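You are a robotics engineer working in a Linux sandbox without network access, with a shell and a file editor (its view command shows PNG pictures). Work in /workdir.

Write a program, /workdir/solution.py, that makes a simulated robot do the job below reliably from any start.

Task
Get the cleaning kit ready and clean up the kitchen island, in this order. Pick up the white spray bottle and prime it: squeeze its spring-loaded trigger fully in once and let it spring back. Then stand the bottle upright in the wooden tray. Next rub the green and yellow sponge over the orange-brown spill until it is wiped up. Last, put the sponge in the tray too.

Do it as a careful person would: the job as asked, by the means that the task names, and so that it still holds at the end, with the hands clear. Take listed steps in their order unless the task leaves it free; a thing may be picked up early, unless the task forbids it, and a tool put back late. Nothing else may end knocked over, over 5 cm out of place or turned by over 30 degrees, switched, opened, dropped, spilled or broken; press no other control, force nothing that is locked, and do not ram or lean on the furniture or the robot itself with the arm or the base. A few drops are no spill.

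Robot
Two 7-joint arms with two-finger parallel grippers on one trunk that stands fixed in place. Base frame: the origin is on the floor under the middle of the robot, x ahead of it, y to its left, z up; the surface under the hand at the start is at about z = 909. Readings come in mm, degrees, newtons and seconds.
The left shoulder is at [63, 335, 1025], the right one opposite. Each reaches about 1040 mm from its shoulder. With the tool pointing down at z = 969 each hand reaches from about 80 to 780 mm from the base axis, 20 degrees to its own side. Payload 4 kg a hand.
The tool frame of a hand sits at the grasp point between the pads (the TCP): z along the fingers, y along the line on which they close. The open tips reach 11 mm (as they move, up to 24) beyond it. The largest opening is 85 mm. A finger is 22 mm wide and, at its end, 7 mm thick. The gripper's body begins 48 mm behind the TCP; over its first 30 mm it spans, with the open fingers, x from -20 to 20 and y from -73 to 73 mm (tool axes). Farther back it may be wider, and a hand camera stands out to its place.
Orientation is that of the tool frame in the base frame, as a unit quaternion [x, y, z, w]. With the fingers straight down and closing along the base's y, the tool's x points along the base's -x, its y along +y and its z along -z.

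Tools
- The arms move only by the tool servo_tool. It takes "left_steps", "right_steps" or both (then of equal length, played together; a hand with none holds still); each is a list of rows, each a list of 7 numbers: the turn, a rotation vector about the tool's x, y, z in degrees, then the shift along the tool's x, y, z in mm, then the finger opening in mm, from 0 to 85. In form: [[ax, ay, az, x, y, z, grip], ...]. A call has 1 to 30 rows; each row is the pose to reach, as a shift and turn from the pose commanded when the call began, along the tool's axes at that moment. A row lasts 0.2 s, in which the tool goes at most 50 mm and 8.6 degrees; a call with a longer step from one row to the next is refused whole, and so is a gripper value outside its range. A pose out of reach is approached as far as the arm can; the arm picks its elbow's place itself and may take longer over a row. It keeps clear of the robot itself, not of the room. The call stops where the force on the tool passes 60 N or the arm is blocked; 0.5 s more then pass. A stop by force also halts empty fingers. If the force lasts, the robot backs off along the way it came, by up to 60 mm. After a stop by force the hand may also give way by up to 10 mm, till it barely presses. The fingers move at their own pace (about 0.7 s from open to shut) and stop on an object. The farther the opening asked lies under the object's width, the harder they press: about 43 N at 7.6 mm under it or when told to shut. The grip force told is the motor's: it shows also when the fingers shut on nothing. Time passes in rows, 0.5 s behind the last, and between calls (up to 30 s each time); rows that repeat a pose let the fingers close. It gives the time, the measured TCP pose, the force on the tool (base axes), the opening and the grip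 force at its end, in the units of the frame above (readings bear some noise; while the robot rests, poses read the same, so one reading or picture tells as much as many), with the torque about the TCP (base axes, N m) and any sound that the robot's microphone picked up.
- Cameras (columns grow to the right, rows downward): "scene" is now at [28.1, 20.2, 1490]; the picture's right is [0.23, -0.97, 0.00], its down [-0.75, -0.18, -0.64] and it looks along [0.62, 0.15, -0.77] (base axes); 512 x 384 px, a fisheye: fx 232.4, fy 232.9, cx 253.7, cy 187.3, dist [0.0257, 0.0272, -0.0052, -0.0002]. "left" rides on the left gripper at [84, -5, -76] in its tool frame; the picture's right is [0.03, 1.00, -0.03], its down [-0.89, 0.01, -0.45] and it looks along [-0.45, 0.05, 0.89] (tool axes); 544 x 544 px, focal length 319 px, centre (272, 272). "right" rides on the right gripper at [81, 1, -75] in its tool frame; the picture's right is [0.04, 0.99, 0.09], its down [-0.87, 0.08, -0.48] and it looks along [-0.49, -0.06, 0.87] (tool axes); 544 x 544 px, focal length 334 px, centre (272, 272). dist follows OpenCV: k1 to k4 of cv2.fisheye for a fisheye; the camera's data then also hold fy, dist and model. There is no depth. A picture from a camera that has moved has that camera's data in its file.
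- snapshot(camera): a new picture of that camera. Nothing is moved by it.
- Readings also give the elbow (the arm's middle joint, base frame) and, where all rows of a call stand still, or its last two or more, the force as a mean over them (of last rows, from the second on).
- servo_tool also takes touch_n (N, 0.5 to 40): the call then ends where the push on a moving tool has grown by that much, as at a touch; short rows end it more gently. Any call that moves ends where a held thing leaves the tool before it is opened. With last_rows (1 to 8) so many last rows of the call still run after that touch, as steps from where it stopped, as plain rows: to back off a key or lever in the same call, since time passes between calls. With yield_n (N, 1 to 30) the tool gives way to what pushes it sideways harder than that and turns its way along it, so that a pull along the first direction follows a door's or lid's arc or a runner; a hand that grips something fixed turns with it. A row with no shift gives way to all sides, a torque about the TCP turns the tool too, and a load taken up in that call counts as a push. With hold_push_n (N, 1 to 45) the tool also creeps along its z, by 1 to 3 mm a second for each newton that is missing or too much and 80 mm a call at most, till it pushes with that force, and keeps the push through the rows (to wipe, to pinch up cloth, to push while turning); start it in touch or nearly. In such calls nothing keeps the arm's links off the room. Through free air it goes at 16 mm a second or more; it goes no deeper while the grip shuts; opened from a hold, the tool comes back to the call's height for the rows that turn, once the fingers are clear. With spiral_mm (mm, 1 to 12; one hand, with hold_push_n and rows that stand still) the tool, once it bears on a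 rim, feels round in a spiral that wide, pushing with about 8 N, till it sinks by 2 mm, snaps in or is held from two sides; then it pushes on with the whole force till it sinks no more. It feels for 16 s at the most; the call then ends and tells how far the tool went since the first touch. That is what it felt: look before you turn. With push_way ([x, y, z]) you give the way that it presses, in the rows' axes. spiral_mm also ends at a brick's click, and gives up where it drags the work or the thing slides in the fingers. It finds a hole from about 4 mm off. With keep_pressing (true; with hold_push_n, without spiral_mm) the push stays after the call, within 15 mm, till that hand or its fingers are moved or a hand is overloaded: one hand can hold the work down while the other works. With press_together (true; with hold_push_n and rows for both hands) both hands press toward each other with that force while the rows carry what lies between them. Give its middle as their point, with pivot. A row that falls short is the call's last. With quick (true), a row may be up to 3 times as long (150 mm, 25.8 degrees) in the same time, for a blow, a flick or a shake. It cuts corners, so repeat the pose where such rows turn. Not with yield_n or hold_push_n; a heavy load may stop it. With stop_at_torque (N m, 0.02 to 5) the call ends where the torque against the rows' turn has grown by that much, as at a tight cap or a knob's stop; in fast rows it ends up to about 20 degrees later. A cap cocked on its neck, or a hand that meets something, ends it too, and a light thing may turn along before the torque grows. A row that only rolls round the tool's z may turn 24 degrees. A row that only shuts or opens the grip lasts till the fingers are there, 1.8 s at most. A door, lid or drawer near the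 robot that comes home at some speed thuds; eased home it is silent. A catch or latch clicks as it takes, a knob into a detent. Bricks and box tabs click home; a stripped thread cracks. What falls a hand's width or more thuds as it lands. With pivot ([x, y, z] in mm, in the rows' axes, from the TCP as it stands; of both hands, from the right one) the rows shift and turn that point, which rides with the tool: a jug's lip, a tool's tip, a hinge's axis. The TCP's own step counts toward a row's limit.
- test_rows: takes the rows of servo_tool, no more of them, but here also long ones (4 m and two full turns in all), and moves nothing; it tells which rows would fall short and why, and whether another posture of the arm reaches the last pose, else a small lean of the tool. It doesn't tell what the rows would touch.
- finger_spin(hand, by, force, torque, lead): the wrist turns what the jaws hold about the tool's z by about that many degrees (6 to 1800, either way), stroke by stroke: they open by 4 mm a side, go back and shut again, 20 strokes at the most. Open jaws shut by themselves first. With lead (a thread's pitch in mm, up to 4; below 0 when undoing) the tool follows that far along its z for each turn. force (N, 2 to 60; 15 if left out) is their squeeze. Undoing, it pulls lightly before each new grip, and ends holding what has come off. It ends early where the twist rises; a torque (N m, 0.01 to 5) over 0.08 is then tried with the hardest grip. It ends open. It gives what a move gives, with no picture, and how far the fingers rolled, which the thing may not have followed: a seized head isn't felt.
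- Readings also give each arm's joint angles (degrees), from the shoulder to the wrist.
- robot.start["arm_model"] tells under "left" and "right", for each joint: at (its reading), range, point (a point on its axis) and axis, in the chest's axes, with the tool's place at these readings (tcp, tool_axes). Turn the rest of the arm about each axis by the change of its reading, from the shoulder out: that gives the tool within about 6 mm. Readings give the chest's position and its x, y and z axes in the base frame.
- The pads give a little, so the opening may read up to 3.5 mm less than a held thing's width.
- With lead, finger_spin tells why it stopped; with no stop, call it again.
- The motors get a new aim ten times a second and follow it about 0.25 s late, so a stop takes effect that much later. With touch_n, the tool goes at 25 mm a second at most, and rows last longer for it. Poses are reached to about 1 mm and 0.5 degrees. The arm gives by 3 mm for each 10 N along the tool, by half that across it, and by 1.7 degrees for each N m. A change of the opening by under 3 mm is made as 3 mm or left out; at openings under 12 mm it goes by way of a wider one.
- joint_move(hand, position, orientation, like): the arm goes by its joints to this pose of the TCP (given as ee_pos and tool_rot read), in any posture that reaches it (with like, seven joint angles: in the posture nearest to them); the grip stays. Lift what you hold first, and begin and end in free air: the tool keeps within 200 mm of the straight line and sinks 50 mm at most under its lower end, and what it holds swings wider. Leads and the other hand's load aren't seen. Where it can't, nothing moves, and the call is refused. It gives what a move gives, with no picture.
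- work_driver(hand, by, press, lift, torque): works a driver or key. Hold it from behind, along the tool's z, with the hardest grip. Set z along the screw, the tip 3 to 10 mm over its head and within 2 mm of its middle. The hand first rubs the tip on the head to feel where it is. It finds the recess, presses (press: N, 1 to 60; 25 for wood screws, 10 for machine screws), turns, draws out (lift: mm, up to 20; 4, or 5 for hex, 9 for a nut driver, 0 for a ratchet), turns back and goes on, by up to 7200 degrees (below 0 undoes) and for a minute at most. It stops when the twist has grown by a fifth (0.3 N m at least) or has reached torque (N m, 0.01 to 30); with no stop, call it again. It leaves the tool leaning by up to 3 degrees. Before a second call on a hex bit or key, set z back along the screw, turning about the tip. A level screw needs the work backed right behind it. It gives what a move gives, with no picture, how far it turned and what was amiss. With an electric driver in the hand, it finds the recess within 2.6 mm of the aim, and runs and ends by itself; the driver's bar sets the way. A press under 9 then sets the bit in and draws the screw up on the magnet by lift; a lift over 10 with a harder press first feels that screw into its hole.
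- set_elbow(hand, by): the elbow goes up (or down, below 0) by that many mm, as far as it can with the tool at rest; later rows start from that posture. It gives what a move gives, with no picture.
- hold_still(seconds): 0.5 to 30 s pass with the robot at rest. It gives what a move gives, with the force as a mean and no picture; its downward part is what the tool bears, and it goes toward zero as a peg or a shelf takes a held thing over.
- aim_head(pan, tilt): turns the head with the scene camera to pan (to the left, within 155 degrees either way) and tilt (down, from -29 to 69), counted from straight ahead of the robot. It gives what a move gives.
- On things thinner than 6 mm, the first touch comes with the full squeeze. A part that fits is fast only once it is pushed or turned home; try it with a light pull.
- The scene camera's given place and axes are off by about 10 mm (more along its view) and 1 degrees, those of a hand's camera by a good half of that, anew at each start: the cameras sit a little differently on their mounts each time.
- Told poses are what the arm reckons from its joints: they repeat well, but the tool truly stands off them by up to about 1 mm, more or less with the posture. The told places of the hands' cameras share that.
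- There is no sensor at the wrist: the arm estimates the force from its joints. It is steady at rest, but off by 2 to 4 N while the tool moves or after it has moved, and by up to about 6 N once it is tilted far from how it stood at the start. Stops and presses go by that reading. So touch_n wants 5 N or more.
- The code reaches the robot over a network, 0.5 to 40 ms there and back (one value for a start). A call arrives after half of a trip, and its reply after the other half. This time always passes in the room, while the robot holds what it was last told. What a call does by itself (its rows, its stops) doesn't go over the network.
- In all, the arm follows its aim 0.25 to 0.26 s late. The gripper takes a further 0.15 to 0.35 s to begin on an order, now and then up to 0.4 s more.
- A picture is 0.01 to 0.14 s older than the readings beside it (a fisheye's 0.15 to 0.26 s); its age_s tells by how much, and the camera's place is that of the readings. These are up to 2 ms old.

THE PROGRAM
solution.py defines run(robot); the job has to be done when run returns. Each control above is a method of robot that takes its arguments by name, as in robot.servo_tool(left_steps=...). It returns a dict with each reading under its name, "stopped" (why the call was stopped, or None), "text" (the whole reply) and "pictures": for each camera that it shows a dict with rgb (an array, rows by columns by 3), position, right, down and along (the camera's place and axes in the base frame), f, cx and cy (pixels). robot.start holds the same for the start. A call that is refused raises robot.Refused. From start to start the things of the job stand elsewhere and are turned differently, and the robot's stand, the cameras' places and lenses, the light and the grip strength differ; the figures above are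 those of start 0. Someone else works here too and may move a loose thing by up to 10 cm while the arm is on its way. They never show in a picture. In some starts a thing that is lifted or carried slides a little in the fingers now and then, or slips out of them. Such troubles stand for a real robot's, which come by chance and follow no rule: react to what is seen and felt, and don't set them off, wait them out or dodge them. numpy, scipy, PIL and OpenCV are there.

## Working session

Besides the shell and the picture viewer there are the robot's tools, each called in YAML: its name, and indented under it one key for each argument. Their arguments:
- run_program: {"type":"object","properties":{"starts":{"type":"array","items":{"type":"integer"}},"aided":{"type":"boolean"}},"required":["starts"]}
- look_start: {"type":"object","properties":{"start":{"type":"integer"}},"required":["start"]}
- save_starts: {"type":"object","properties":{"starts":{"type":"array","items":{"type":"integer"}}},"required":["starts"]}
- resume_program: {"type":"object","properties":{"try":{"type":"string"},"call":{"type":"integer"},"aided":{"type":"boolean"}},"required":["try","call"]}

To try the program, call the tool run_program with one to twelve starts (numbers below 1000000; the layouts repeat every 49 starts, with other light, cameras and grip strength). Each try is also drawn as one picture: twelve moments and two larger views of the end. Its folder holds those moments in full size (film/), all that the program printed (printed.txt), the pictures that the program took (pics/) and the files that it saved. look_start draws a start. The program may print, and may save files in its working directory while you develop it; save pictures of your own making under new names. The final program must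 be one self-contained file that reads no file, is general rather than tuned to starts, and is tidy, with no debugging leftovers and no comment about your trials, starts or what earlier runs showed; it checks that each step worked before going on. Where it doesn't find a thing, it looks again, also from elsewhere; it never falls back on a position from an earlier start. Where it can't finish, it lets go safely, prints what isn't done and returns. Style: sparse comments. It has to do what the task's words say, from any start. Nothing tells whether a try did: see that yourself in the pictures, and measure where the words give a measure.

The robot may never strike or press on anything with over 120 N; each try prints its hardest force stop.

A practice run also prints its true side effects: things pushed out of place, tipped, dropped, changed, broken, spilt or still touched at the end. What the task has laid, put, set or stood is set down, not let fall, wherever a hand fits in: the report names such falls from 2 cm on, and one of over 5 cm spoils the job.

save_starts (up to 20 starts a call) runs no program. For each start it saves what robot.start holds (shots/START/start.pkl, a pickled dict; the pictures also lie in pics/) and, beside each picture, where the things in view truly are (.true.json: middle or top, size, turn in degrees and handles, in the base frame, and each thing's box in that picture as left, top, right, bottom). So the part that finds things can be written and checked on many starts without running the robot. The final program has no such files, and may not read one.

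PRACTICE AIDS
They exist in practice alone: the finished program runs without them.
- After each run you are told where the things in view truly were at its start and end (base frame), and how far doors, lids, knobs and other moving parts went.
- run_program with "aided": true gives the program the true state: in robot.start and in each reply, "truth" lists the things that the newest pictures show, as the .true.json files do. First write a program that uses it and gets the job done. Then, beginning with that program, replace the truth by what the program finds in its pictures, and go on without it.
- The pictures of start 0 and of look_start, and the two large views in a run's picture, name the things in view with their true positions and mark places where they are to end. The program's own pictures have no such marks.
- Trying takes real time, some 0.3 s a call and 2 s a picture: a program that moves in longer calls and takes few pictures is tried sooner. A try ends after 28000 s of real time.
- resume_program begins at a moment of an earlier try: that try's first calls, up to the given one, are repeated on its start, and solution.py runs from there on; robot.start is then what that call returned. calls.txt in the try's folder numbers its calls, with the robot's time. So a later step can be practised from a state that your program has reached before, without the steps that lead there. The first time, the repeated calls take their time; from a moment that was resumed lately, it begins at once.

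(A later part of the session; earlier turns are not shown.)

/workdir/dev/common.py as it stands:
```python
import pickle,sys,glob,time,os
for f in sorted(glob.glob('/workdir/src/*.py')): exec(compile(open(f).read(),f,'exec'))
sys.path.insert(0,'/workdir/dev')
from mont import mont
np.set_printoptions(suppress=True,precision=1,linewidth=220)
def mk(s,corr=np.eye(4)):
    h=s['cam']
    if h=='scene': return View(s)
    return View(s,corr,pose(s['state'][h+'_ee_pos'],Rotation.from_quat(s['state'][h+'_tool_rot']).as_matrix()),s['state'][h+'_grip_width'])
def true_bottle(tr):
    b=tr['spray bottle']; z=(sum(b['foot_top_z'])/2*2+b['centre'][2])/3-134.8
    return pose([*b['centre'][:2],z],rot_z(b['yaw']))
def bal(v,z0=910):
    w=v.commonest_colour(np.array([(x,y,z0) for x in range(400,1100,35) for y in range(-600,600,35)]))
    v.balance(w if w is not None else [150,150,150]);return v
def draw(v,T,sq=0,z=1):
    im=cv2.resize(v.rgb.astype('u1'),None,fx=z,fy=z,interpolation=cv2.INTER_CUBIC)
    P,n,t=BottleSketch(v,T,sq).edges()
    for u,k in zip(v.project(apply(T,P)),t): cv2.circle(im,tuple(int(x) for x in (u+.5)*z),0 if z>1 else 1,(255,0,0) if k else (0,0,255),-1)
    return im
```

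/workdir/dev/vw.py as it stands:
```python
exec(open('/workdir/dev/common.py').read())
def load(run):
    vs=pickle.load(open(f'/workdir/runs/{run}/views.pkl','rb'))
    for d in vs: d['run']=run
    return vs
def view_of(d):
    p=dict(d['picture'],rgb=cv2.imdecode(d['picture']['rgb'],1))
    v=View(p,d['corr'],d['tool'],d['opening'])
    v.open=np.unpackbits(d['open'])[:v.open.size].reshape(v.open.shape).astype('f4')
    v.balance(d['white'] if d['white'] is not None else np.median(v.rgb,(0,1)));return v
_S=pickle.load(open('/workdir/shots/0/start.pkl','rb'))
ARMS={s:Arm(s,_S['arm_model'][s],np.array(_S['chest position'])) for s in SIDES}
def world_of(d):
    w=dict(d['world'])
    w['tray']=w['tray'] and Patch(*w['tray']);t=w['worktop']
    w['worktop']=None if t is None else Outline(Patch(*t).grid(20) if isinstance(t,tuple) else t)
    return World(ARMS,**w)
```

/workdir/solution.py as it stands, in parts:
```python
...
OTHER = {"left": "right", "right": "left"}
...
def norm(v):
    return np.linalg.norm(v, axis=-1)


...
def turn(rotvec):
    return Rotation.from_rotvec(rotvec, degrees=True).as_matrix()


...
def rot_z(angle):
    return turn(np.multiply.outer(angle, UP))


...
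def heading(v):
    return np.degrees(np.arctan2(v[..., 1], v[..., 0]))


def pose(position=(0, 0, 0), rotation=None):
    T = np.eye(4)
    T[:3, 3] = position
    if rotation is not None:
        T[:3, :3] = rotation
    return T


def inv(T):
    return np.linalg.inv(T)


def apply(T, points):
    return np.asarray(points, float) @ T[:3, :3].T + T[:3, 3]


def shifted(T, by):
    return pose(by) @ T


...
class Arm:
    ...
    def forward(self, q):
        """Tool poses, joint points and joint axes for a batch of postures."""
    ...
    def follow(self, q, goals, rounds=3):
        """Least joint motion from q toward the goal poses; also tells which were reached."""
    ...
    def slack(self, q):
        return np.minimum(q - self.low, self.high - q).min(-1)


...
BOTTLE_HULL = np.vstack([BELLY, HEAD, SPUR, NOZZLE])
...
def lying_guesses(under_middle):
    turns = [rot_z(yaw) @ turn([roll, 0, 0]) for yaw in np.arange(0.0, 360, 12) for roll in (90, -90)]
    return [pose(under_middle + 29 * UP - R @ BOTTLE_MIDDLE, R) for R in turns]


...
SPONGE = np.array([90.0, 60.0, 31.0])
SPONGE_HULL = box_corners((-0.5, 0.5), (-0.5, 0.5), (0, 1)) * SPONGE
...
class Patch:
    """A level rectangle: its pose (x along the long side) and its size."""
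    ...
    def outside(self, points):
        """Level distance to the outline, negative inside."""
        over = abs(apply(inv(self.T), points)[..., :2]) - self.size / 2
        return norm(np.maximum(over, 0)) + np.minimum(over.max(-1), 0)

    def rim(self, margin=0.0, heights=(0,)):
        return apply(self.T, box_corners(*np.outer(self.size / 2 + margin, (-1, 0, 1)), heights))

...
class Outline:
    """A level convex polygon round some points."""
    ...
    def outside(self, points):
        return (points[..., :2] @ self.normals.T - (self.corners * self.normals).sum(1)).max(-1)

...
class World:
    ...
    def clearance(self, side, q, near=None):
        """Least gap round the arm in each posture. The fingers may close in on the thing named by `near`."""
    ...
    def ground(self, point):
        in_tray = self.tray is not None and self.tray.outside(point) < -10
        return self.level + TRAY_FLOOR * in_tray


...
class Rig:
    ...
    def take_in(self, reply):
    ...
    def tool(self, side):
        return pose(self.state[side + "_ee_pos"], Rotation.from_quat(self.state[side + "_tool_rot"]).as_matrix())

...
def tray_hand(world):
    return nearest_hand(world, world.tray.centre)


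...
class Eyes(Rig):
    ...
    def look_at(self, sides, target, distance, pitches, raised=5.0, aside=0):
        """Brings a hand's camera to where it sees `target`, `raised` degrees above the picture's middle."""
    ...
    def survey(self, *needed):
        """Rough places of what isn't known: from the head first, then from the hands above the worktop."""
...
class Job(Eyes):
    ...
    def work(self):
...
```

```bash
cd /workdir && cp solution.py dev/final_v1.py && cat > dev/mk_layouts.py <<'E'
exec(open('/workdir/dev/vw.py').read())
import re
L={}
for f in sorted(glob.glob('/workdir/runs/0*/views.pkl')):
    run=f.split('/')[3]
    if int(run[:3])<9: continue
    vs=load(run);k=int(re.search(r'start(\d+)',run)[1])%49
    if len(vs)<25: continue
    first=lambda n:next((d['truth'][n] for d in vs if n in d['truth']),None)
    b=first('spray bottle')
    sp=[d for d in vs if d['world']['held']=='sponge' and d['world']['spill'] is not None]
    if not sp or not b: continue
    w=sp[0]['world']
    L[k]=dict(level=w['level'],worktop=w['worktop'],tray=w['tray'],sponge=w['sponge'],spill=w['spill'],bottle=pose([*b['centre'][:2],w['level']],rot_z(b['yaw'])))
pickle.dump(L,open('/workdir/dev/layouts.pkl','wb'));print(len(L),sorted(set(range(49))-set(L)))
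for n,f in (('bottle',lambda l:l['bottle'][:2,3]),('sponge',lambda l:l['sponge'][:2,3]),('tray',lambda l:l['tray'][0][:2,3]),('spill',lambda l:l['spill'].mean(0)[:2])):
    P=np.array([f(l) for k,l in L.items() if k!=5]);print(n,P.min(0),P.max(0),P.mean(0),P.std(0))
print('b-s',sorted(int(norm((l['bottle']-l['sponge'])[:2,3])) for l in L.values())[:6],'s-sp',sorted(int(norm(l['spill'].mean(0)[:2]-l['sponge'][:2,3])) for l in L.values())[:6],'b-sp',sorted(int(norm(l['spill'].mean(0)[:2]-l['bottle'][:2,3])) for l in L.values())[:6])
for n in ('bottle','sponge'): print(n,'tray',sorted(int(Patch(*l['tray']).outside(l[n][:3,3])) for l in L.values())[:6])
E
python3 dev/mk_layouts.py
cat > dev/fake.py <<'E'
exec(open('/workdir/dev/vw.py').read())
import traceback
LOG=[]
def dev_log(*a): LOG.append(' '.join(str(x) for x in a))
def dev_trouble(j,t):
    LOG.append('TROUBLE '+str(t)); j.troubles.append(str(t) if isinstance(t,Trouble) else traceback.format_exc())
dev_call=dev_view=dev_bottle=dev_world=dev_load=lambda *a:None
LAY=pickle.load(open('/workdir/dev/layouts.pkl','rb'))
_print=print
def print(*a): pass
class Stub:
    class Refused(Exception): pass
    def __init__(s,k): s.start=pickle.load(open(f'/workdir/shots/{k}/start.pkl','rb'))
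def valid(w):
    b,s,sp=w.bottle[:3,3],w.sponge[:3,3],w.spill.mean(0)
    d=lambda a,c:norm((a-c)[:2])
    return (w.worktop.outside(w.tray.rim()).max()<5 and w.worktop.outside(b)<-70 and w.worktop.outside(s)<-60 and w.worktop.outside(sp)<-70 and w.tray.outside(b)>65 and w.tray.outside(s)>65
      and w.tray.outside(sp)>150 and d(b,s)>120 and d(b,sp)>120 and d(s,sp)>110)
def layout(seed,amp):
    rng=np.random.default_rng(seed);k=sorted(LAY)[seed%len(LAY)];l=LAY[k]
    for n in range(3000):
        a=amp*(1-n/3000)
        G=pose([700,0,0])@pose([*rng.uniform(-40,40,2)*a,0],rot_z(rng.uniform(-6,6)*a))@pose([-700,0,0])
        j=lambda r=100:rot_z(rng.uniform(0,360))@[rng.uniform(0,r)*a,0,0]
        sp=lambda:pose(rotation=rot_z(rng.uniform(0,360)*(amp>0)))
        z=l['level'];fl=lambda T:pose([*T[:2,3],z],T[:3,:3])
        w=World(ARMS,{},{},z,Outline(apply(G,np.c_[l['worktop'],np.zeros(len(l['worktop']))])),Patch(fl(shifted(G@l['tray'][0]@sp(),j())),l['tray'][1]),
            fl(shifted(G@l['bottle']@sp(),j())),fl(shifted(G@l['sponge']@sp(),j())),apply(G,l['spill'])+j(60))
        if not amp or valid(w): break
    return k,w,rng
class Fake(Job):
    def __init__(s,seed,amp=1,event=None):
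        k,s.true,s.rng=layout(seed,amp);s.k=k;s.event=event
        super().__init__(Stub(k));s.troubles=[];s.n=0;s.worst=(99,'');s.gone=False;s.grasps=0
        s.true.joints=s.world.joints;s.true.openings=s.world.openings
        if event=='lying':
            t=s.true
            for _ in range(300):
                T=lying_guesses(t.bottle[:3,3])[s.rng.integers(60)];T=shifted(T,159*T[:3,2]);H=apply(T,BOTTLE_HULL)
                if t.tray.outside(H).min()>5 and Patch(t.sponge,SPONGE[:2]).outside(H).min()>15 and t.worktop.outside(H).max()<0: t.bottle=T;break
    def note(s,side,qs,near,tag):
        c=s.true.clearance(side,qs,near).min()
        if c<s.worst[0]: s.worst=(int(c),f'{tag}@{s.n}')
    def call(s,control,**a):
        s.n+=1;t=s.true;r=dict(stopped=None,text='')
        if control=='joint_move':
            side=a['hand'];q=ARMS[side].follow(np.array(a['like']),pose(a['position'],Rotation.from_quat(a['orientation']).as_matrix()))[0][0]
            s.note(side,np.linspace(t.joints[side],q,20),None,'joint')
        elif control=='servo_tool':
            side='left' if 'left_steps' in a else 'right';T0=s.tool(side);q=t.joints[side];qs=[]
            for row in a[side+'_steps']:
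                q2,ok=ARMS[side].follow(q,T0@pose(row[3:6],turn(row[:3])))
                if ok[0] and ARMS[side].slack(q2)[0]>0: q=q2[0]
                qs.append(q)
                if 'touch_n' in a and t.holder:
                    B=ARMS[side].forward(q)[0][0]@inv(t.grasp)
                    if apply(B,BOTTLE_HULL if t.held=='bottle' else SPONGE_HULL)[:,2].min()<=t.ground(B[:3,3]): r['stopped']='touch';break
            s.note(side,np.array(qs),s.world.held,'servo')
            g=row[6];T=ARMS[side].forward(q)[0][0];w,f=g,0
            if 'hold_push_n' in a: s.gone=True
            for name in ('bottle','sponge'):
                p=apply(inv(getattr(t,name)),T[:3,3])
                if name=='bottle' and norm(p[:2])<30 and 0<p[2]<230 or name=='sponge' and norm(p-[0,0,25])<40:
                    width=42 if name=='sponge' else 56.4 if p[2]<130 else 53 if t.holder==OTHER[side] else 30.3
                    if g<width:
                        w,f=width,30
                        if t.holder is None: t.holder,t.held,t.grasp=side,name,inv(getattr(t,name))@T;s.grasps+=1
                        elif t.holder!=side: r['text']='click'
            if t.holder==side:
                w,f=(t.openings[side],30) if g<t.openings[side] and f==0 else (w,f)
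                setattr(t,t.held,T@inv(t.grasp))
                if not f: t.holder=None
            r[side+'_grip_width'],r[side+'_gripper_force']=w,f
        else: return r
        T=ARMS[side].forward(q)[0][0]
        r.update({side+'_joint angles':q,side+'_ee_pos':T[:3,3],side+'_tool_rot':Rotation.from_matrix(T[:3,:3]).as_quat()})
        LOG.append(f'{s.n} {control} {side} {T[:3,3]} {q.round()}')
        return s.take_in(r)
    def snap(s,c): return None
    def calibrate(s,side): s.correction[side]=np.eye(4)
    def spot_missing(s,v):
        for n in ('worktop','tray','bottle','sponge','spill','level'):
            if getattr(s.world,n) is None or n=='level': setattr(s.world,n,getattr(s.true,n))
    def bottle_in(s,v): return s.true.bottle,.9
    def sponge_in(s,v): return s.true.sponge
    def study_tray(s):
        s.survey('tray');s.look_at([tray_hand(s.world)],s.world.tray.centre,520,(65,55,45),raised=12.);s.tray_watch=1
    def tray_has_moved(s): return False
    def stain_near(s,sides,area):
        s.look_at(sides,np.r_[area.mean(0)[:2],s.world.level],350,(70,60,80,50),27. if s.world.holder else 12.)
        return s.true.spill[:0] if s.gone else s.true.spill
    def reach_for(s,name,*a):
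        if s.event==name:
            s.event=None;old=getattr(s.true,name)
            for _ in range(100):
                setattr(s.true,name,shifted(old,rot_z(s.rng.uniform(0,360))@[s.rng.uniform(40,100),0,0]))
                if valid(s.true) or name=='sponge' and s.true.tray.outside(s.true.sponge[:3,3])>65 and s.true.worktop.outside(s.true.sponge[:3,3])<-50: break
        super().reach_for(name,*a)
def trial(seed,amp=1,event=None):
    LOG.clear();j=Fake(seed,amp,event);g=globals()
    g['refine_bottle']=g['search_bottle']=lambda *a,**k:(j.true.bottle,.9);g['trigger_angle']=lambda *a:0;g['sponge_agreement']=lambda *a:0
    t0=time.process_time();j.work();j.cpu=time.process_time()-t0
    return j
if __name__=='__main__' and len(sys.argv)>2:
    ev=sys.argv[4] if len(sys.argv)>4 else None;R=[]
    for seed in range(int(sys.argv[1]),int(sys.argv[2])):
        j=trial(seed,float(sys.argv[3]),ev);R.append((j.finished,j.grasps,j.cpu))
        tr=[t for t in j.troubles if 'has moved' not in t]
        if not j.finished or tr or j.worst[0]<-8 or j.grasps>4: _print(seed,j.k,'OK' if j.finished else 'FAIL',j.grasps,j.worst,{t:tr.count(t) for t in tr},flush=True)
        if int(sys.argv[2])-int(sys.argv[1])==1: open('/tmp/fake.log','w').write('\n'.join(LOG));t=j.true;_print('B',t.bottle[:3,3],heading(t.bottle[:3,0]).round(),'S',t.sponge[:3,3],heading(t.sponge[:3,0]).round(),'T',t.tray.centre,heading(t.tray.T[:3,0]).round(),'sp',t.spill.mean(0))
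    _print('done',len(R),np.mean(R,0)*[100,1,1])
E
export OMP_NUM_THREADS=1 OPENBLAS_NUM_THREADS=1; (timeout 560 python3 dev/fake.py 0 60 1 > /tmp/a.txt 2>&1 & timeout 560 python3 dev/fake.py 60 120 1 > /tmp/b.txt 2>&1; wait); cat /tmp/a.txt /tmp/b.txt | cut -c1-400
```

```text
46 [7, 47, 48]
bottle [ 476. -326.] [994. 248.] [754.7 -47.4] [132.9 136.3]
sponge [ 294.6 -294. ] [839.3 238.8] [519.  -52.9] [120.6 104.9]
tray [489.3 223.5] [854.5 655.3] [677.  449.4] [114.  109.5]
spill [ 413.5 -444.7] [ 722.3 -131.9] [ 602.2 -264.1] [95.4 60.7]
b-s [132, 139, 158, 160, 164, 166] s-sp [136, 142, 152, 165, 170, 172] b-sp [95, 110, 139, 141, 142, 148]
bottle tray [85, 105, 142, 154, 162, 184]
sponge tray [72, 156, 189, 190, 210, 211]
0 0 OK 3 (1, 'servo@46') {'the bottle has slipped': 3}
Traceback (most recent call last):
AttributeError: 'tuple' object has no attribute 'ndim'

During handling of the above exception, another exception occurred:

Traceback (most recent call last):
  File "/workdir/dev/fake.py", line 107, in <module>
    j=trial(seed,float(sys.argv[3]),ev);R.append((j.finished,j.grasps,j.cpu))
  File "/workdir/dev/fake.py", line 100, in trial
    LOG.clear();j=Fake(seed,amp,event);g=globals()
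                  ~~~~^^^^^^^^^^^^^^^^
  File "/workdir/dev/fake.py", line 33, in __init__
    k,s.true,s.rng=layout(seed,amp);s.k=k;s.event=event
                   ~~~~~~^^^^^^^^^^
  File "/workdir/dev/fake.py", line 27, in layout
    w=World(ARMS,{},{},z,Outline(apply(G,np.c_[l['worktop'],np.zeros(len(l['worktop']))])),Patch(fl(shifted(G@l['tray'][0]@sp(),j())),l['tray'][1]),
                                         ~~~~~^^^^^^^^^^^^^^^^^^^^^^^^^^^^^^^^^^^^^^^^^^
ValueError: setting an array element with a sequence. The requested array has an inhomogeneous shape after 1 dimensions. The detected shape was (2,) + inhomogeneous part.
60 15 OK 2 (1, 'servo@25') {'the bottle has slipped': 1}
61 16 OK 2 (6, 'servo@26') {'the bottle has slipped': 1}
62 17 FAIL 0 (99, '') {'no place to look from': 15}
63 18 OK 2 (6, 'servo@26') {'the bottle has slipped': 1}
64 19 OK 2 (6, 'servo@27') {'the bottle has slipped': 1}
65 20 OK 2 (1, 'servo@27') {'the bottle has slipped': 1}
66 21 FAIL 2 (6, 'servo@52') {'the bottle has slipped': 3, 'no way to take the sponge': 12}
67 22 OK 2 (6, 'servo@26') {'the bottle has slipped': 1}
68 23 OK 2 (6, 'servo@26') {'the bottle has slipped': 1}
69 24 OK 3 (6, 'servo@46') {'the bottle has slipped': 3}
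70 25 OK 2 (6, 'servo@26') {'the bottle has slipped': 1}
71 26 OK 2 (6, 'servo@26') {'the bottle has slipped': 1}
72 27 OK 2 (6, 'servo@25') {'the bottle has slipped': 1}
73 28 OK 3 (6, 'servo@48') {'the bottle has slipped': 3}
74 29 OK 3 (6, 'servo@47') {'the bottle has slipped': 3}
75 30 OK 3 (6, 'servo@49') {'the bottle has slipped': 3}
76 31 OK 3 (6, 'servo@26') {'the bottle has slipped': 1}
77 32 OK 3 (6, 'servo@46') {'the bottle has slipped': 3}
78 33 OK 2 (6, 'servo@26') {'the bottle has slipped': 1}
79 34 OK 2 (1, 'servo@27') {'the bottle has slipped': 1}
80 35 OK 2 (6, 'servo@25') {'the bottle has slipped': 1}
81 36 OK 2 (6, 'servo@29') {'the bottle has slipped': 1}
82 37 OK 2 (6, 'servo@27') {'the bottle has slipped': 1}
83 38 OK 2 (1, 'servo@27') {'the bottle has slipped': 1}
84 39 OK 2 (6, 'servo@25') {'the bottle has slipped': 1}
85 40 OK 2 (1, 'servo@28') {'the bottle has slipped': 1}
86 41 OK 3 (6, 'servo@49') {'the bottle has slipped': 3}
87 42 OK 2 (1, 'servo@28') {'the bottle has slipped': 1}
88 43 OK 2 (1, 'servo@27') {'the bottle has slipped': 1}
89 44 OK 2 (6, 'servo@27') {'the bottle has slipped': 1}
90 45 OK 2 (6, 'servo@25') {'the bottle has slipped': 1}
91 46 OK 2 (1, 'servo@27') {'the bottle has slipped': 1}
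92 0 OK 2 (1, 'servo@29') {'the bottle has slipped': 1}
Traceback (most recent call last):
AttributeError: 'tuple' object has no attribute 'ndim'

During handling of the above exception, another exception occurred:

Traceback (most recent call last):
  File "/workdir/dev/fake.py", line 107, in <module>
    j=trial(seed,float(sys.argv[3]),ev);R.append((j.finished,j.grasps,j.cpu))
  File "/workdir/dev/fake.py", line 100, in trial
    LOG.clear();j=Fake(seed,amp,event);g=globals()
                  ~~~~^^^^^^^^^^^^^^^^
  File "/workdir/dev/fake.py", line 33, in __init__
    k,s.true,s.rng=layout(seed,amp);s.k=k;s.event=event
                   ~~~~~~^^^^^^^^^^
  File "/workdir/dev/fake.py", line 27, in layout
    w=World(ARMS,{},{},z,Outline(apply(G,np.c_[l['worktop'],np.zeros(len(l['worktop']))])),Patch(fl(shifted(G@l['tray'][0]@sp(),j())),l['tray'][1]),
                                         ~~~~~^^^^^^^^^^^^^^^^^^^^^^^^^^^^^^^^^^^^^^^^^^
ValueError: setting an array element with a sequence. The requested array has an inhomogeneous shape after 1 dimensions. The detected shape was (2,) + inhomogeneous part.
```

```bash
cd /workdir && ls && wc -l src/*.py solution.py && cat dev/fake.py
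```

```text
dev
pics
runs
shots
solution.py
src
start0
   169 src/a_kin.py
   138 src/b_view.py
   203 src/c_bottle.py
   175 src/d_flat.py
   163 src/e_world.py
   106 src/f_rig.py
   371 src/g_plan.py
   283 src/h_eyes.py
   370 src/i_job.py
  1957 solution.py
  3935 total
exec(open('/workdir/dev/vw.py').read())
import traceback
LOG=[]
def dev_log(*a): LOG.append(' '.join(str(x) for x in a))
def dev_trouble(j,t):
    LOG.append('TROUBLE '+str(t)); j.troubles.append(str(t) if isinstance(t,Trouble) else traceback.format_exc())
dev_call=dev_view=dev_bottle=dev_world=dev_load=lambda *a:None
LAY=pickle.load(open('/workdir/dev/layouts.pkl','rb'))
_print=print
def print(*a): pass
class Stub:
    class Refused(Exception): pass
    def __init__(s,k): s.start=pickle.load(open(f'/workdir/shots/{k}/start.pkl','rb'))
def valid(w):
    b,s,sp=w.bottle[:3,3],w.sponge[:3,3],w.spill.mean(0)
    d=lambda a,c:norm((a-c)[:2])
    return (w.worktop.outside(w.tray.rim()).max()<5 and w.worktop.outside(b)<-70 and w.worktop.outside(s)<-60 and w.worktop.outside(sp)<-70 and w.tray.outside(b)>65 and w.tray.outside(s)>65
      and w.tray.outside(sp)>150 and d(b,s)>120 and d(b,sp)>120 and d(s,sp)>110)
def layout(seed,amp):
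    rng=np.random.default_rng(seed);k=sorted(LAY)[seed%len(LAY)];l=LAY[k]
    for n in range(3000):
        a=amp*(1-n/3000)
        G=pose([700,0,0])@pose([*rng.uniform(-40,40,2)*a,0],rot_z(rng.uniform(-6,6)*a))@pose([-700,0,0])
        j=lambda r=100:rot_z(rng.uniform(0,360))@[rng.uniform(0,r)*a,0,0]
        sp=lambda:pose(rotation=rot_z(rng.uniform(0,360)*(amp>0)))
        z=l['level'];fl=lambda T:pose([*T[:2,3],z],T[:3,:3])
        w=World(ARMS,{},{},z,Outline(apply(G,np.c_[l['worktop'],np.zeros(len(l['worktop']))])),Patch(fl(shifted(G@l['tray'][0]@sp(),j())),l['tray'][1]),
            fl(shifted(G@l['bottle']@sp(),j())),fl(shifted(G@l['sponge']@sp(),j())),apply(G,l['spill'])+j(60))
        if not amp or valid(w): break
    return k,w,rng
class Fake(Job):
    def __init__(s,seed,amp=1,event=None):
        k,s.true,s.rng=layout(seed,amp);s.k=k;s.event=event
        super().__init__(Stub(k));s.troubles=[];s.n=0;s.worst=(99,'');s.gone=False;s.grasps=0
        s.true.joints=s.world.joints;s.true.openings=s.world.openings
        if event=='lying':
            t=s.true
            for _ in range(300):
                T=lying_guesses(t.bottle[:3,3])[s.rng.integers(60)];T=shifted(T,159*T[:3,2]);H=apply(T,BOTTLE_HULL)
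                if t.tray.outside(H).min()>5 and Patch(t.sponge,SPONGE[:2]).outside(H).min()>15 and t.worktop.outside(H).max()<0: t.bottle=T;break
    def note(s,side,qs,near,tag):
        c=s.true.clearance(side,qs,near).min()
        if c<s.worst[0]: s.worst=(int(c),f'{tag}@{s.n}')
    def call(s,control,**a):
        s.n+=1;t=s.true;r=dict(stopped=None,text='')
        if control=='joint_move':
            side=a['hand'];q=ARMS[side].follow(np.array(a['like']),pose(a['position'],Rotation.from_quat(a['orientation']).as_matrix()))[0][0]
            s.note(side,np.linspace(t.joints[side],q,20),None,'joint')
        elif control=='servo_tool':
            side='left' if 'left_steps' in a else 'right';T0=s.tool(side);q=t.joints[side];qs=[]
            for row in a[side+'_steps']:
                q2,ok=ARMS[side].follow(q,T0@pose(row[3:6],turn(row[:3])))
                if ok[0] and ARMS[side].slack(q2)[0]>0: q=q2[0]
                qs.append(q)
                if 'touch_n' in a and t.holder:
                    B=ARMS[side].forward(q)[0][0]@inv(t.grasp)
                    if apply(B,BOTTLE_HULL if t.held=='bottle' else SPONGE_HULL)[:,2].min()<=t.ground(B[:3,3]): r['stopped']='touch';break
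            s.note(side,np.array(qs),s.world.held,'servo')
            g=row[6];T=ARMS[side].forward(q)[0][0];w,f=g,0
            if 'hold_push_n' in a: s.gone=True
            for name in ('bottle','sponge'):
                p=apply(inv(getattr(t,name)),T[:3,3])
                if name=='bottle' and norm(p[:2])<30 and 0<p[2]<230 or name=='sponge' and norm(p-[0,0,25])<40:
                    width=42 if name=='sponge' else 56.4 if p[2]<130 else 53 if t.holder==OTHER[side] else 30.3
                    if g<width:
                        w,f=width,30
                        if t.holder is None: t.holder,t.held,t.grasp=side,name,inv(getattr(t,name))@T;s.grasps+=1
                        elif t.holder!=side: r['text']='click'
            if t.holder==side:
                w,f=(t.openings[side],30) if g<t.openings[side] and f==0 else (w,f)
                setattr(t,t.held,T@inv(t.grasp))
                if not f: t.holder=None
            r[side+'_grip_width'],r[side+'_gripper_force']=w,f
        else: return r
        T=ARMS[side].forward(q)[0][0]
        r.update({side+'_joint angles':q,side+'_ee_pos':T[:3,3],side+'_tool_rot':Rotation.from_matrix(T[:3,:3]).as_quat()})
        LOG.append(f'{s.n} {control} {side} {T[:3,3]} {q.round()}')
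        return s.take_in(r)
    def snap(s,c): return None
    def calibrate(s,side): s.correction[side]=np.eye(4)
    def spot_missing(s,v):
        for n in ('worktop','tray','bottle','sponge','spill','level'):
            if getattr(s.world,n) is None or n=='level': setattr(s.world,n,getattr(s.true,n))
    def bottle_in(s,v): return s.true.bottle,.9
    def sponge_in(s,v): return s.true.sponge
    def study_tray(s):
        s.survey('tray');s.look_at([tray_hand(s.world)],s.world.tray.centre,520,(65,55,45),raised=12.);s.tray_watch=1
    def tray_has_moved(s): return False
    def stain_near(s,sides,area):
        s.look_at(sides,np.r_[area.mean(0)[:2],s.world.level],350,(70,60,80,50),27. if s.world.holder else 12.)
        return s.true.spill[:0] if s.gone else s.true.spill
    def reach_for(s,name,*a):
        if s.event==name:
            s.event=None;old=getattr(s.true,name)
            for _ in range(100):
                setattr(s.true,name,shifted(old,rot_z(s.rng.uniform(0,360))@[s.rng.uniform(40,100),0,0]))
                if valid(s.true) or name=='sponge' and s.true.tray.outside(s.true.sponge[:3,3])>65 and s.true.worktop.outside(s.true.sponge[:3,3])<-50: break
        super().reach_for(name,*a)
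def trial(seed,amp=1,event=None):
    LOG.clear();j=Fake(seed,amp,event);g=globals()
    g['refine_bottle']=g['search_bottle']=lambda *a,**k:(j.true.bottle,.9);g['trigger_angle']=lambda *a:0;g['sponge_agreement']=lambda *a:0
    t0=time.process_time();j.work();j.cpu=time.process_time()-t0
    return j
if __name__=='__main__' and len(sys.argv)>2:
    ev=sys.argv[4] if len(sys.argv)>4 else None;R=[]
    for seed in range(int(sys.argv[1]),int(sys.argv[2])):
        j=trial(seed,float(sys.argv[3]),ev);R.append((j.finished,j.grasps,j.cpu))
        tr=[t for t in j.troubles if 'has moved' not in t]
        if not j.finished or tr or j.worst[0]<-8 or j.grasps>4: _print(seed,j.k,'OK' if j.finished else 'FAIL',j.grasps,j.worst,{t:tr.count(t) for t in tr},flush=True)
        if int(sys.argv[2])-int(sys.argv[1])==1: open('/tmp/fake.log','w').write('\n'.join(LOG));t=j.true;_print('B',t.bottle[:3,3],heading(t.bottle[:3,0]).round(),'S',t.sponge[:3,3],heading(t.sponge[:3,0]).round(),'T',t.tray.centre,heading(t.tray.T[:3,0]).round(),'sp',t.spill.mean(0))
    _print('done',len(R),np.mean(R,0)*[100,1,1])
```

```bash
cd /workdir && cat src/i_job.py
```

```text
# ---------------------------------------------------------------- the job

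class Job(Eyes):
    SPONGE_GRIP = 40.0
    WIPE_PUSH = 7.0
    MOST_SETBACKS = 14

    def __init__(self, robot):
        super().__init__(robot)
        self.primed = self.bottle_stowed = self.wiped = self.sponge_stowed = False
        self.unfolded = self.finished = False
        self.whole_spill = None
        self.gape = dict.fromkeys(SIDES, 85.0)
        self.held_width = 0.0
        self.fumbles = self.wipes = 0

    # ---- holding and letting go

    def close_on(self, name, side, grasp, grip):
        world = self.world
        self.held_width = self.jaws(side, grip)
        if not grasp.widths[0] < self.held_width < grasp.widths[1] or not self.grips(side):
            raise Trouble(f"the fingers missed the {name}")
        world.holder, world.grasp = side, inv(getattr(world, name)) @ self.tool(side)
        self.fumbles = 0

    def grips(self, side):
        return self.world.openings[side] > 12 and self.state[side + "_gripper_force"] > 2

    def hold_is_sound(self):
        world = self.world
        change = abs(world.openings[world.holder] - self.held_width)
        return self.grips(world.holder) and change < (2.5 if world.held == "bottle" and not self.by_the_neck() else 7)

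    def check_hold(self):
        if not self.hold_is_sound():
            raise Trouble(f"the {self.world.held} has slipped")

    def reach_for(self, name, side, grasp, begin):
        world = self.world
        world.held, self.gape[side] = name, grasp.opening
        self.park(OTHER[side])
        self.travel(side, begin, getattr(world, name) @ grasp.approach[0])
        if grasp.opening != self.grip[side]:
            self.jaws(side, grasp.opening)

    def lower(self, goal, beyond):
        """Lowers the held thing until it touches; gives how far above `goal` that was."""
        world = self.world
        side, tool = world.holder, goal @ world.grasp
        near, deep = shifted(tool, 10 * UP), shifted(tool, -beyond * UP)
        path = [T for T in between(self.tool(side), near, 5) + between(near, deep, 2) if T[2, 3] < self.tool(side)[2, 3]]
        if path:
            self.play(side, path, touch_n=12 if world.held == "bottle" else 6)
        dev_log("lowered", self.tool(side)[:3, 3] - tool[:3, 3])  #DEV
        return self.tool(side)[2, 3] - tool[2, 3]

    def draw_back(self, side):
        """Opens the fingers and takes the hand away from what it was at."""
        world = self.world
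        if self.grip[side] < self.gape[side]:
            self.jaws(side, self.gape[side])
        if world.holder == side:
            world.holder = None
        tool, q, load = self.tool(side), world.joints[side], self.load(side)
        if world.clearance(side, q)[0] < 25:
            up, back = [shifted(tool, 95 * UP)], withdrawal(tool)
            ways = [up, back] if world.held == "sponge" else [back, [backed(tool, 115)], back[:1], up]
            free = (way for way in ways if world.rehearse(side, q, [tool] + way, world.held) is not None)
            way = next(free, [backed(tool, 70)])
            self.glide(side, *way, step=15)
            if self.grip[side] < 60 and self.load(side) > load + 5.5:
                print("The bottle hangs on a finger; putting it back.")
                self.glide(side, *way[-2::-1], tool, step=10)
                self.jaws(side, 39)
                self.glide(side, *way, step=10)
        self.gape[side] = 85.0
        if self.grip[side] < 85:
            self.jaws(side, 85)

    def put_aside(self):
        """Sets the held thing down at the nearest free place."""
        world = self.world
        goal, begin = resting_place(world)
        if begin is not None:
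            self.travel(world.holder, begin, shifted(goal @ world.grasp, 95 * UP))
        elif world.held == "bottle" and norm(goal[:2, 3] - world.bottle[:2, 3]) > 1:
            self.glide(world.holder, *carry_path(world, goal), step=20)
        self.lower(goal, 8)
        self.draw_back(world.holder)

    def recover(self):
        """Frees the hands after a setback; a sound hold is kept for one more try."""
        world = self.world
        holder = world.holder
        for side in SIDES:
            if side != holder:
                self.draw_back(side)
        if holder is None:
            return
        self.jaws(holder, self.grip[holder])
        self.fumbles += 1
        if not self.grips(holder):
            self.draw_back(holder)
            self.park(holder)
            setattr(world, world.held, None)
        elif self.fumbles > 1 or not self.hold_is_sound():
            if world.held == "bottle" and not self.hold_is_sound():
                self.note_slide()
            self.park(OTHER[holder])
            self.put_aside()

    # ---- the bottle

    def bottle_is_home(self):
        world = self.world
        return tilt(world.bottle) < 5 and world.tray.outside(apply(world.bottle, ring(*BODY[0]))).max() < -8

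    def take_bottle(self):
        world = self.world
        self.study_bottle()
        self.bottle_stowed = self.primed and self.bottle_is_home()
        if self.bottle_stowed:
            return
        self.ready_cameras(apply(world.bottle, BOTTLE_MIDDLE))
        side, grasp, begin = plan_bottle(world, self.primed)
        dev_log("plan", side, grasp.T[:3, 3], grasp.T[:3, 2], begin)  #DEV
        self.reach_for("bottle", side, grasp, begin)
        lean = 0.1 if tilt(world.bottle) < 10 else 4
        for step in grasp.approach[1:] + [grasp.T]:
            view = self.snap(side)
            T, fit = refine_bottle([view], world.bottle, (4, 4, self.level_spread, lean, lean, 2))
            dev_bottle(self, "approach", view, T, fit)  #DEV
            if fit < self.GOOD_FIT - 0.08 or not alike(T @ step, world.bottle @ step, 14, 8):
                raise Trouble("the bottle has moved")
            world.bottle = T
            self.glide(side, T @ step, step=15)
        self.close_on("bottle", side, grasp, 0)

    def refit_bottle(self, view):
        """Measures how the bottle sits in the holding hand."""
        world = self.world
        guesses = [world.bottle @ world.grasp @ pose(rotation=rot_y(lean)) @ inv(world.grasp)
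                   for lean in np.arange(-28.0, 29, 7)]
        T, fit = search_bottle(view, guesses, 40, (6, 6, 6, 3, 3, 3), level=False, tries=2)
        dev_bottle(self, "refit", view, T, fit)  #DEV
        if fit < self.GOOD_FIT:
            raise Trouble("the bottle doesn't sit in the hand as it did")
        world.bottle, world.grasp = T, inv(T) @ self.tool(world.holder)
        if world.grasp[2, 3] > 196:  # up at the collar, wide fingers would wedge between the trigger and the spur
            self.gape[world.holder] = 44.0

    def note_slide(self):
        """The bottle tapers, so the opening tells how far it has slid down."""
        world = self.world
        heights, _, halves = np.array(BODY[:1:-1]).T
        slid = np.interp(world.openings[world.holder] / 2, halves, heights) + 11 - world.grasp[2, 3]
        world.grasp = shifted(world.grasp, np.clip(slid, 0, max(world.bottle[2, 3] - world.level, 0)) * UP)
        world.bottle = self.tool(world.holder) @ inv(world.grasp)

    def move_bottle(self, path, step=20):
        if path is None:
            raise Trouble("no room to lift the bottle")
        for part in filter(None, (path[:1], path[1:])):
            self.glide(self.world.holder, *part, step=step)
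            self.check_hold()
        if self.by_the_neck():
            self.refit_bottle(self.snap(self.world.holder))

    def by_the_neck(self):
        return self.world.grasp[2, 3] > BOTTLE_MIDDLE[2]

    def prime(self, place, pinch_yaw):
        world = self.world
        helper, pinch = OTHER[world.holder], trigger_pinch(pinch_yaw)
        self.move_bottle(carry_path(world, place))
        begin = pinch_posture(world, pinch_yaw, -7.0)
        if begin is None:
            raise Trouble("the trigger is out of reach")
        self.travel(helper, begin, backed(world.bottle @ pinch, 120, 15))
        for step in (backed(pinch, 50), pinch, pinch):
            self.refit_bottle(self.snap(helper))
            self.check_hold()
            self.glide(helper, world.bottle @ step, step=12)
        stroke = [world.bottle @ trigger_pinch(pinch_yaw, x) for x in (-14.5, -14, -13, -11.5, -10, -9, -9, -9, -9)]
        openings = [66, 62, 58, 54, 50, 40, 35, 35, 35]
        self.jaws(helper, openings[0])
        self.play(helper, stroke, openings)
        self.primed = clicked = "click" in self.state["text"]
        pressed = trigger_angle(self.snap(helper), world.bottle)
        self.primed = clicked or (pressed > TRIGGER_TRAVEL - 3 and 49 < world.openings[helper] < 54)
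        self.play(helper, stroke[5::-1] + stroke[:1], [54, 58, 62, 68, 85, 85, 85])
        rest = trigger_angle(self.snap(helper), world.bottle)
        dev_log("trigger", clicked, pressed, rest)  #DEV
        self.glide(helper, backed(stroke[0], 60), backed(stroke[0], 120, 15), step=20)
        if not self.primed:
            raise Trouble("the trigger didn't go fully in")
        if rest > 6 and trigger_angle(self.snap(helper), world.bottle) > 6:
            print("The trigger doesn't seem to have sprung back.")

    def handle_bottle(self):
        world = self.world
        side = world.holder
        self.park(OTHER[side])
        if before_lifting(world):
            return self.move_bottle(before_lifting(world)(world)[0], step=10)
        if not self.primed and not self.by_the_neck():
            after, pinch_yaw = priming_place(world)
            if after is not None:
                return self.prime(after.bottle, pinch_yaw)
        goal = bottle_place_in_tray(world) if self.primed else None
        goal = handy_place(world, tray_hand(world))[0] if goal is None else goal
        if goal is None:
            raise Trouble("no place to stand the bottle")
        self.move_bottle(carry_path(world, goal))
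        if not alike(world.bottle, aloft(world, goal), 20, 5) or self.tray_has_moved():
            return
        early = self.lower(goal, 12)
        self.check_hold()
        if not -10 < early < 20:
            self.move_bottle(carry_path(world, goal))
            self.refit_bottle(self.look_at([OTHER[side]], apply(world.bottle, BOTTLE_MIDDLE), 380, (25, 35, 15, 45))[1])
            raise Trouble("the bottle didn't touch down where it should")
        self.draw_back(side)

    # ---- the sponge

    def sponge_is_home(self):
        return self.world.tray.outside(apply(self.world.sponge, SPONGE_HULL)).max() < -8

    def take_sponge(self):
        world = self.world
        if self.whole_spill is None:
            self.study_spill()
            self.whole_spill = world.spill
        self.study_sponge()
        self.sponge_stowed = self.wiped and self.sponge_is_home()
        if self.sponge_stowed:
            return
        side, grasp, begin = plan_sponge(world, self.wiped)
        dev_log("plan", side, grasp.T[:3, 3], grasp.T[:3, 2], begin)  #DEV
        self.reach_for("sponge", side, grasp, begin)
        for step in grasp.approach[1:] + [grasp.T]:
            view = self.snap(side)
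            T = self.sponge_in(view)
            dev_log("sponge approach", None if T is None else T[:3, 3] - world.sponge[:3, 3], sponge_agreement(view, world.sponge))  #DEV
            if T is not None and alike(T, world.sponge, 15, 8):
                world.sponge = T
            elif sponge_agreement(view, world.sponge) < 0.75:
                raise Trouble("the sponge has moved")
            self.glide(side, world.sponge @ step, step=15)
        self.close_on("sponge", side, grasp, self.SPONGE_GRIP)
        self.gape[side] = 76.0

    def lift_sponge(self):
        world = self.world
        rise = world.level + 70 - world.sponge[2, 3]
        if rise > 10:
            self.glide(world.holder, shifted(self.tool(world.holder), rise * UP), step=20)
        self.check_hold()

    def wipe(self, on_spill, begin):
        world = self.world
        side = world.holder
        tools = [T @ world.grasp for T in wipe_strokes(on_spill, world.spill)]
        self.travel(side, begin, shifted(tools[0], 70 * UP))
        self.glide(side, shifted(tools[0], 15 * UP), step=15)
        self.check_hold()
        push = float(np.clip(self.WIPE_PUSH - self.load(side), 4, 12))
        self.glide(side, shifted(tools[0], 2 * UP), step=5)
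        stopped = self.play(side, tools[:1] * 5 + through(tools, 20), hold_push_n=push, push_way=(-tools[0][2, :3]).tolist())
        if stopped:
            raise Trouble(f"the wiping was stopped: {stopped}")
        self.lift_sponge()
        left = self.stain_near([side], self.whole_spill)
        self.wiped = not len(left)
        self.wipes += 1
        if not self.wiped:
            world.spill = left
            if self.wipes > 2:
                raise Trouble("the spill doesn't come off")

    def handle_sponge(self):
        world = self.world
        side = world.holder
        self.lift_sponge()
        goal, begin, _ = sponge_place_in_tray(world) if self.wiped else wiping_pose(world)
        if goal is not None and not self.wiped:
            return self.wipe(goal, begin)
        if goal is None:
            goal, begin, _ = sponge_relay(world, nearest_hand(world, world.tray.centre if self.wiped else world.spill[0]))
        if goal is None:
            raise Trouble("no place to lay the sponge")
        self.travel(side, begin, shifted(goal @ world.grasp, 95 * UP))
        self.check_hold()
        if self.tray_has_moved():
            return
        if self.lower(goal, 5) > 6 and self.lower(goal, 5) > 18:
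            raise Trouble("the sponge didn't touch down where it should")
        self.draw_back(side)

    # ---- the order of things

    def unfold(self):
        """Takes the hands up, above all that may stand on the worktop."""
        self.unfolded = True
        for side in SIDES:
            tool = self.tool(side)
            out = (tool[:3, 3] - self.world.arms[side].shoulder) * [1, 1, 0]
            self.play(side, between(tool, shifted(tool, max(NOMINAL_LEVEL + 340 - tool[2, 3], 0) * UP - 0.15 * out)))
        for side, sign in SIDES.items():
            inward = -sign * heading(self.tool(side)[:3, 3] - self.world.arms[side].shoulder)
            self.swing(side, np.r_[min(inward, 20), self.PARKED[1:]])

    def finish(self):
        self.study_bottle()
        for side in SIDES:
            self.park(side)
        if self.tray_has_moved():
            self.bottle_stowed = self.sponge_stowed = False
        else:
            self.finished = self.bottle_stowed = self.bottle_is_home()

    def next_step(self):
        world = self.world
        if not self.unfolded:
            return self.unfold
        if self.tray_watch is None:
            return self.study_tray
        if world.holder:
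            return self.handle_bottle if world.held == "bottle" else self.handle_sponge
        if not self.bottle_stowed:
            return self.take_bottle
        return self.finish if self.sponge_stowed else self.take_sponge

    def attempt(self, step):
        dev_log("STEP", step.__name__)  #DEV
        try:
            step()
        except (Trouble, ArithmeticError, LookupError, ValueError, cv2.error) as trouble:
            print(f"Setback: {trouble}")
            dev_trouble(self, trouble)  #DEV
            return False
        return True

    def work(self):
        setbacks = 0
        for _ in range(80):
            if self.finished or setbacks > self.MOST_SETBACKS:
                break
            if not self.attempt(self.next_step()):
                setbacks += 1
                any(self.attempt(self.recover) for _ in range(3))
        if self.world.holder and not self.attempt(self.put_aside):
            self.attempt(self.recover)

    def report(self):
        steps = (("priming the bottle", self.primed), ("standing the bottle in the tray", self.bottle_stowed),
                 ("wiping up the spill", self.wiped), ("putting the sponge in the tray", self.sponge_stowed))
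        left = [name for name, done in steps if not done]
        print("Not done: " + ", ".join(left) + "." if left else "All done.")


def run(robot):
    job = Job(robot)
    dev_begin(job)  #DEV
    job.work()
    job.report()
```

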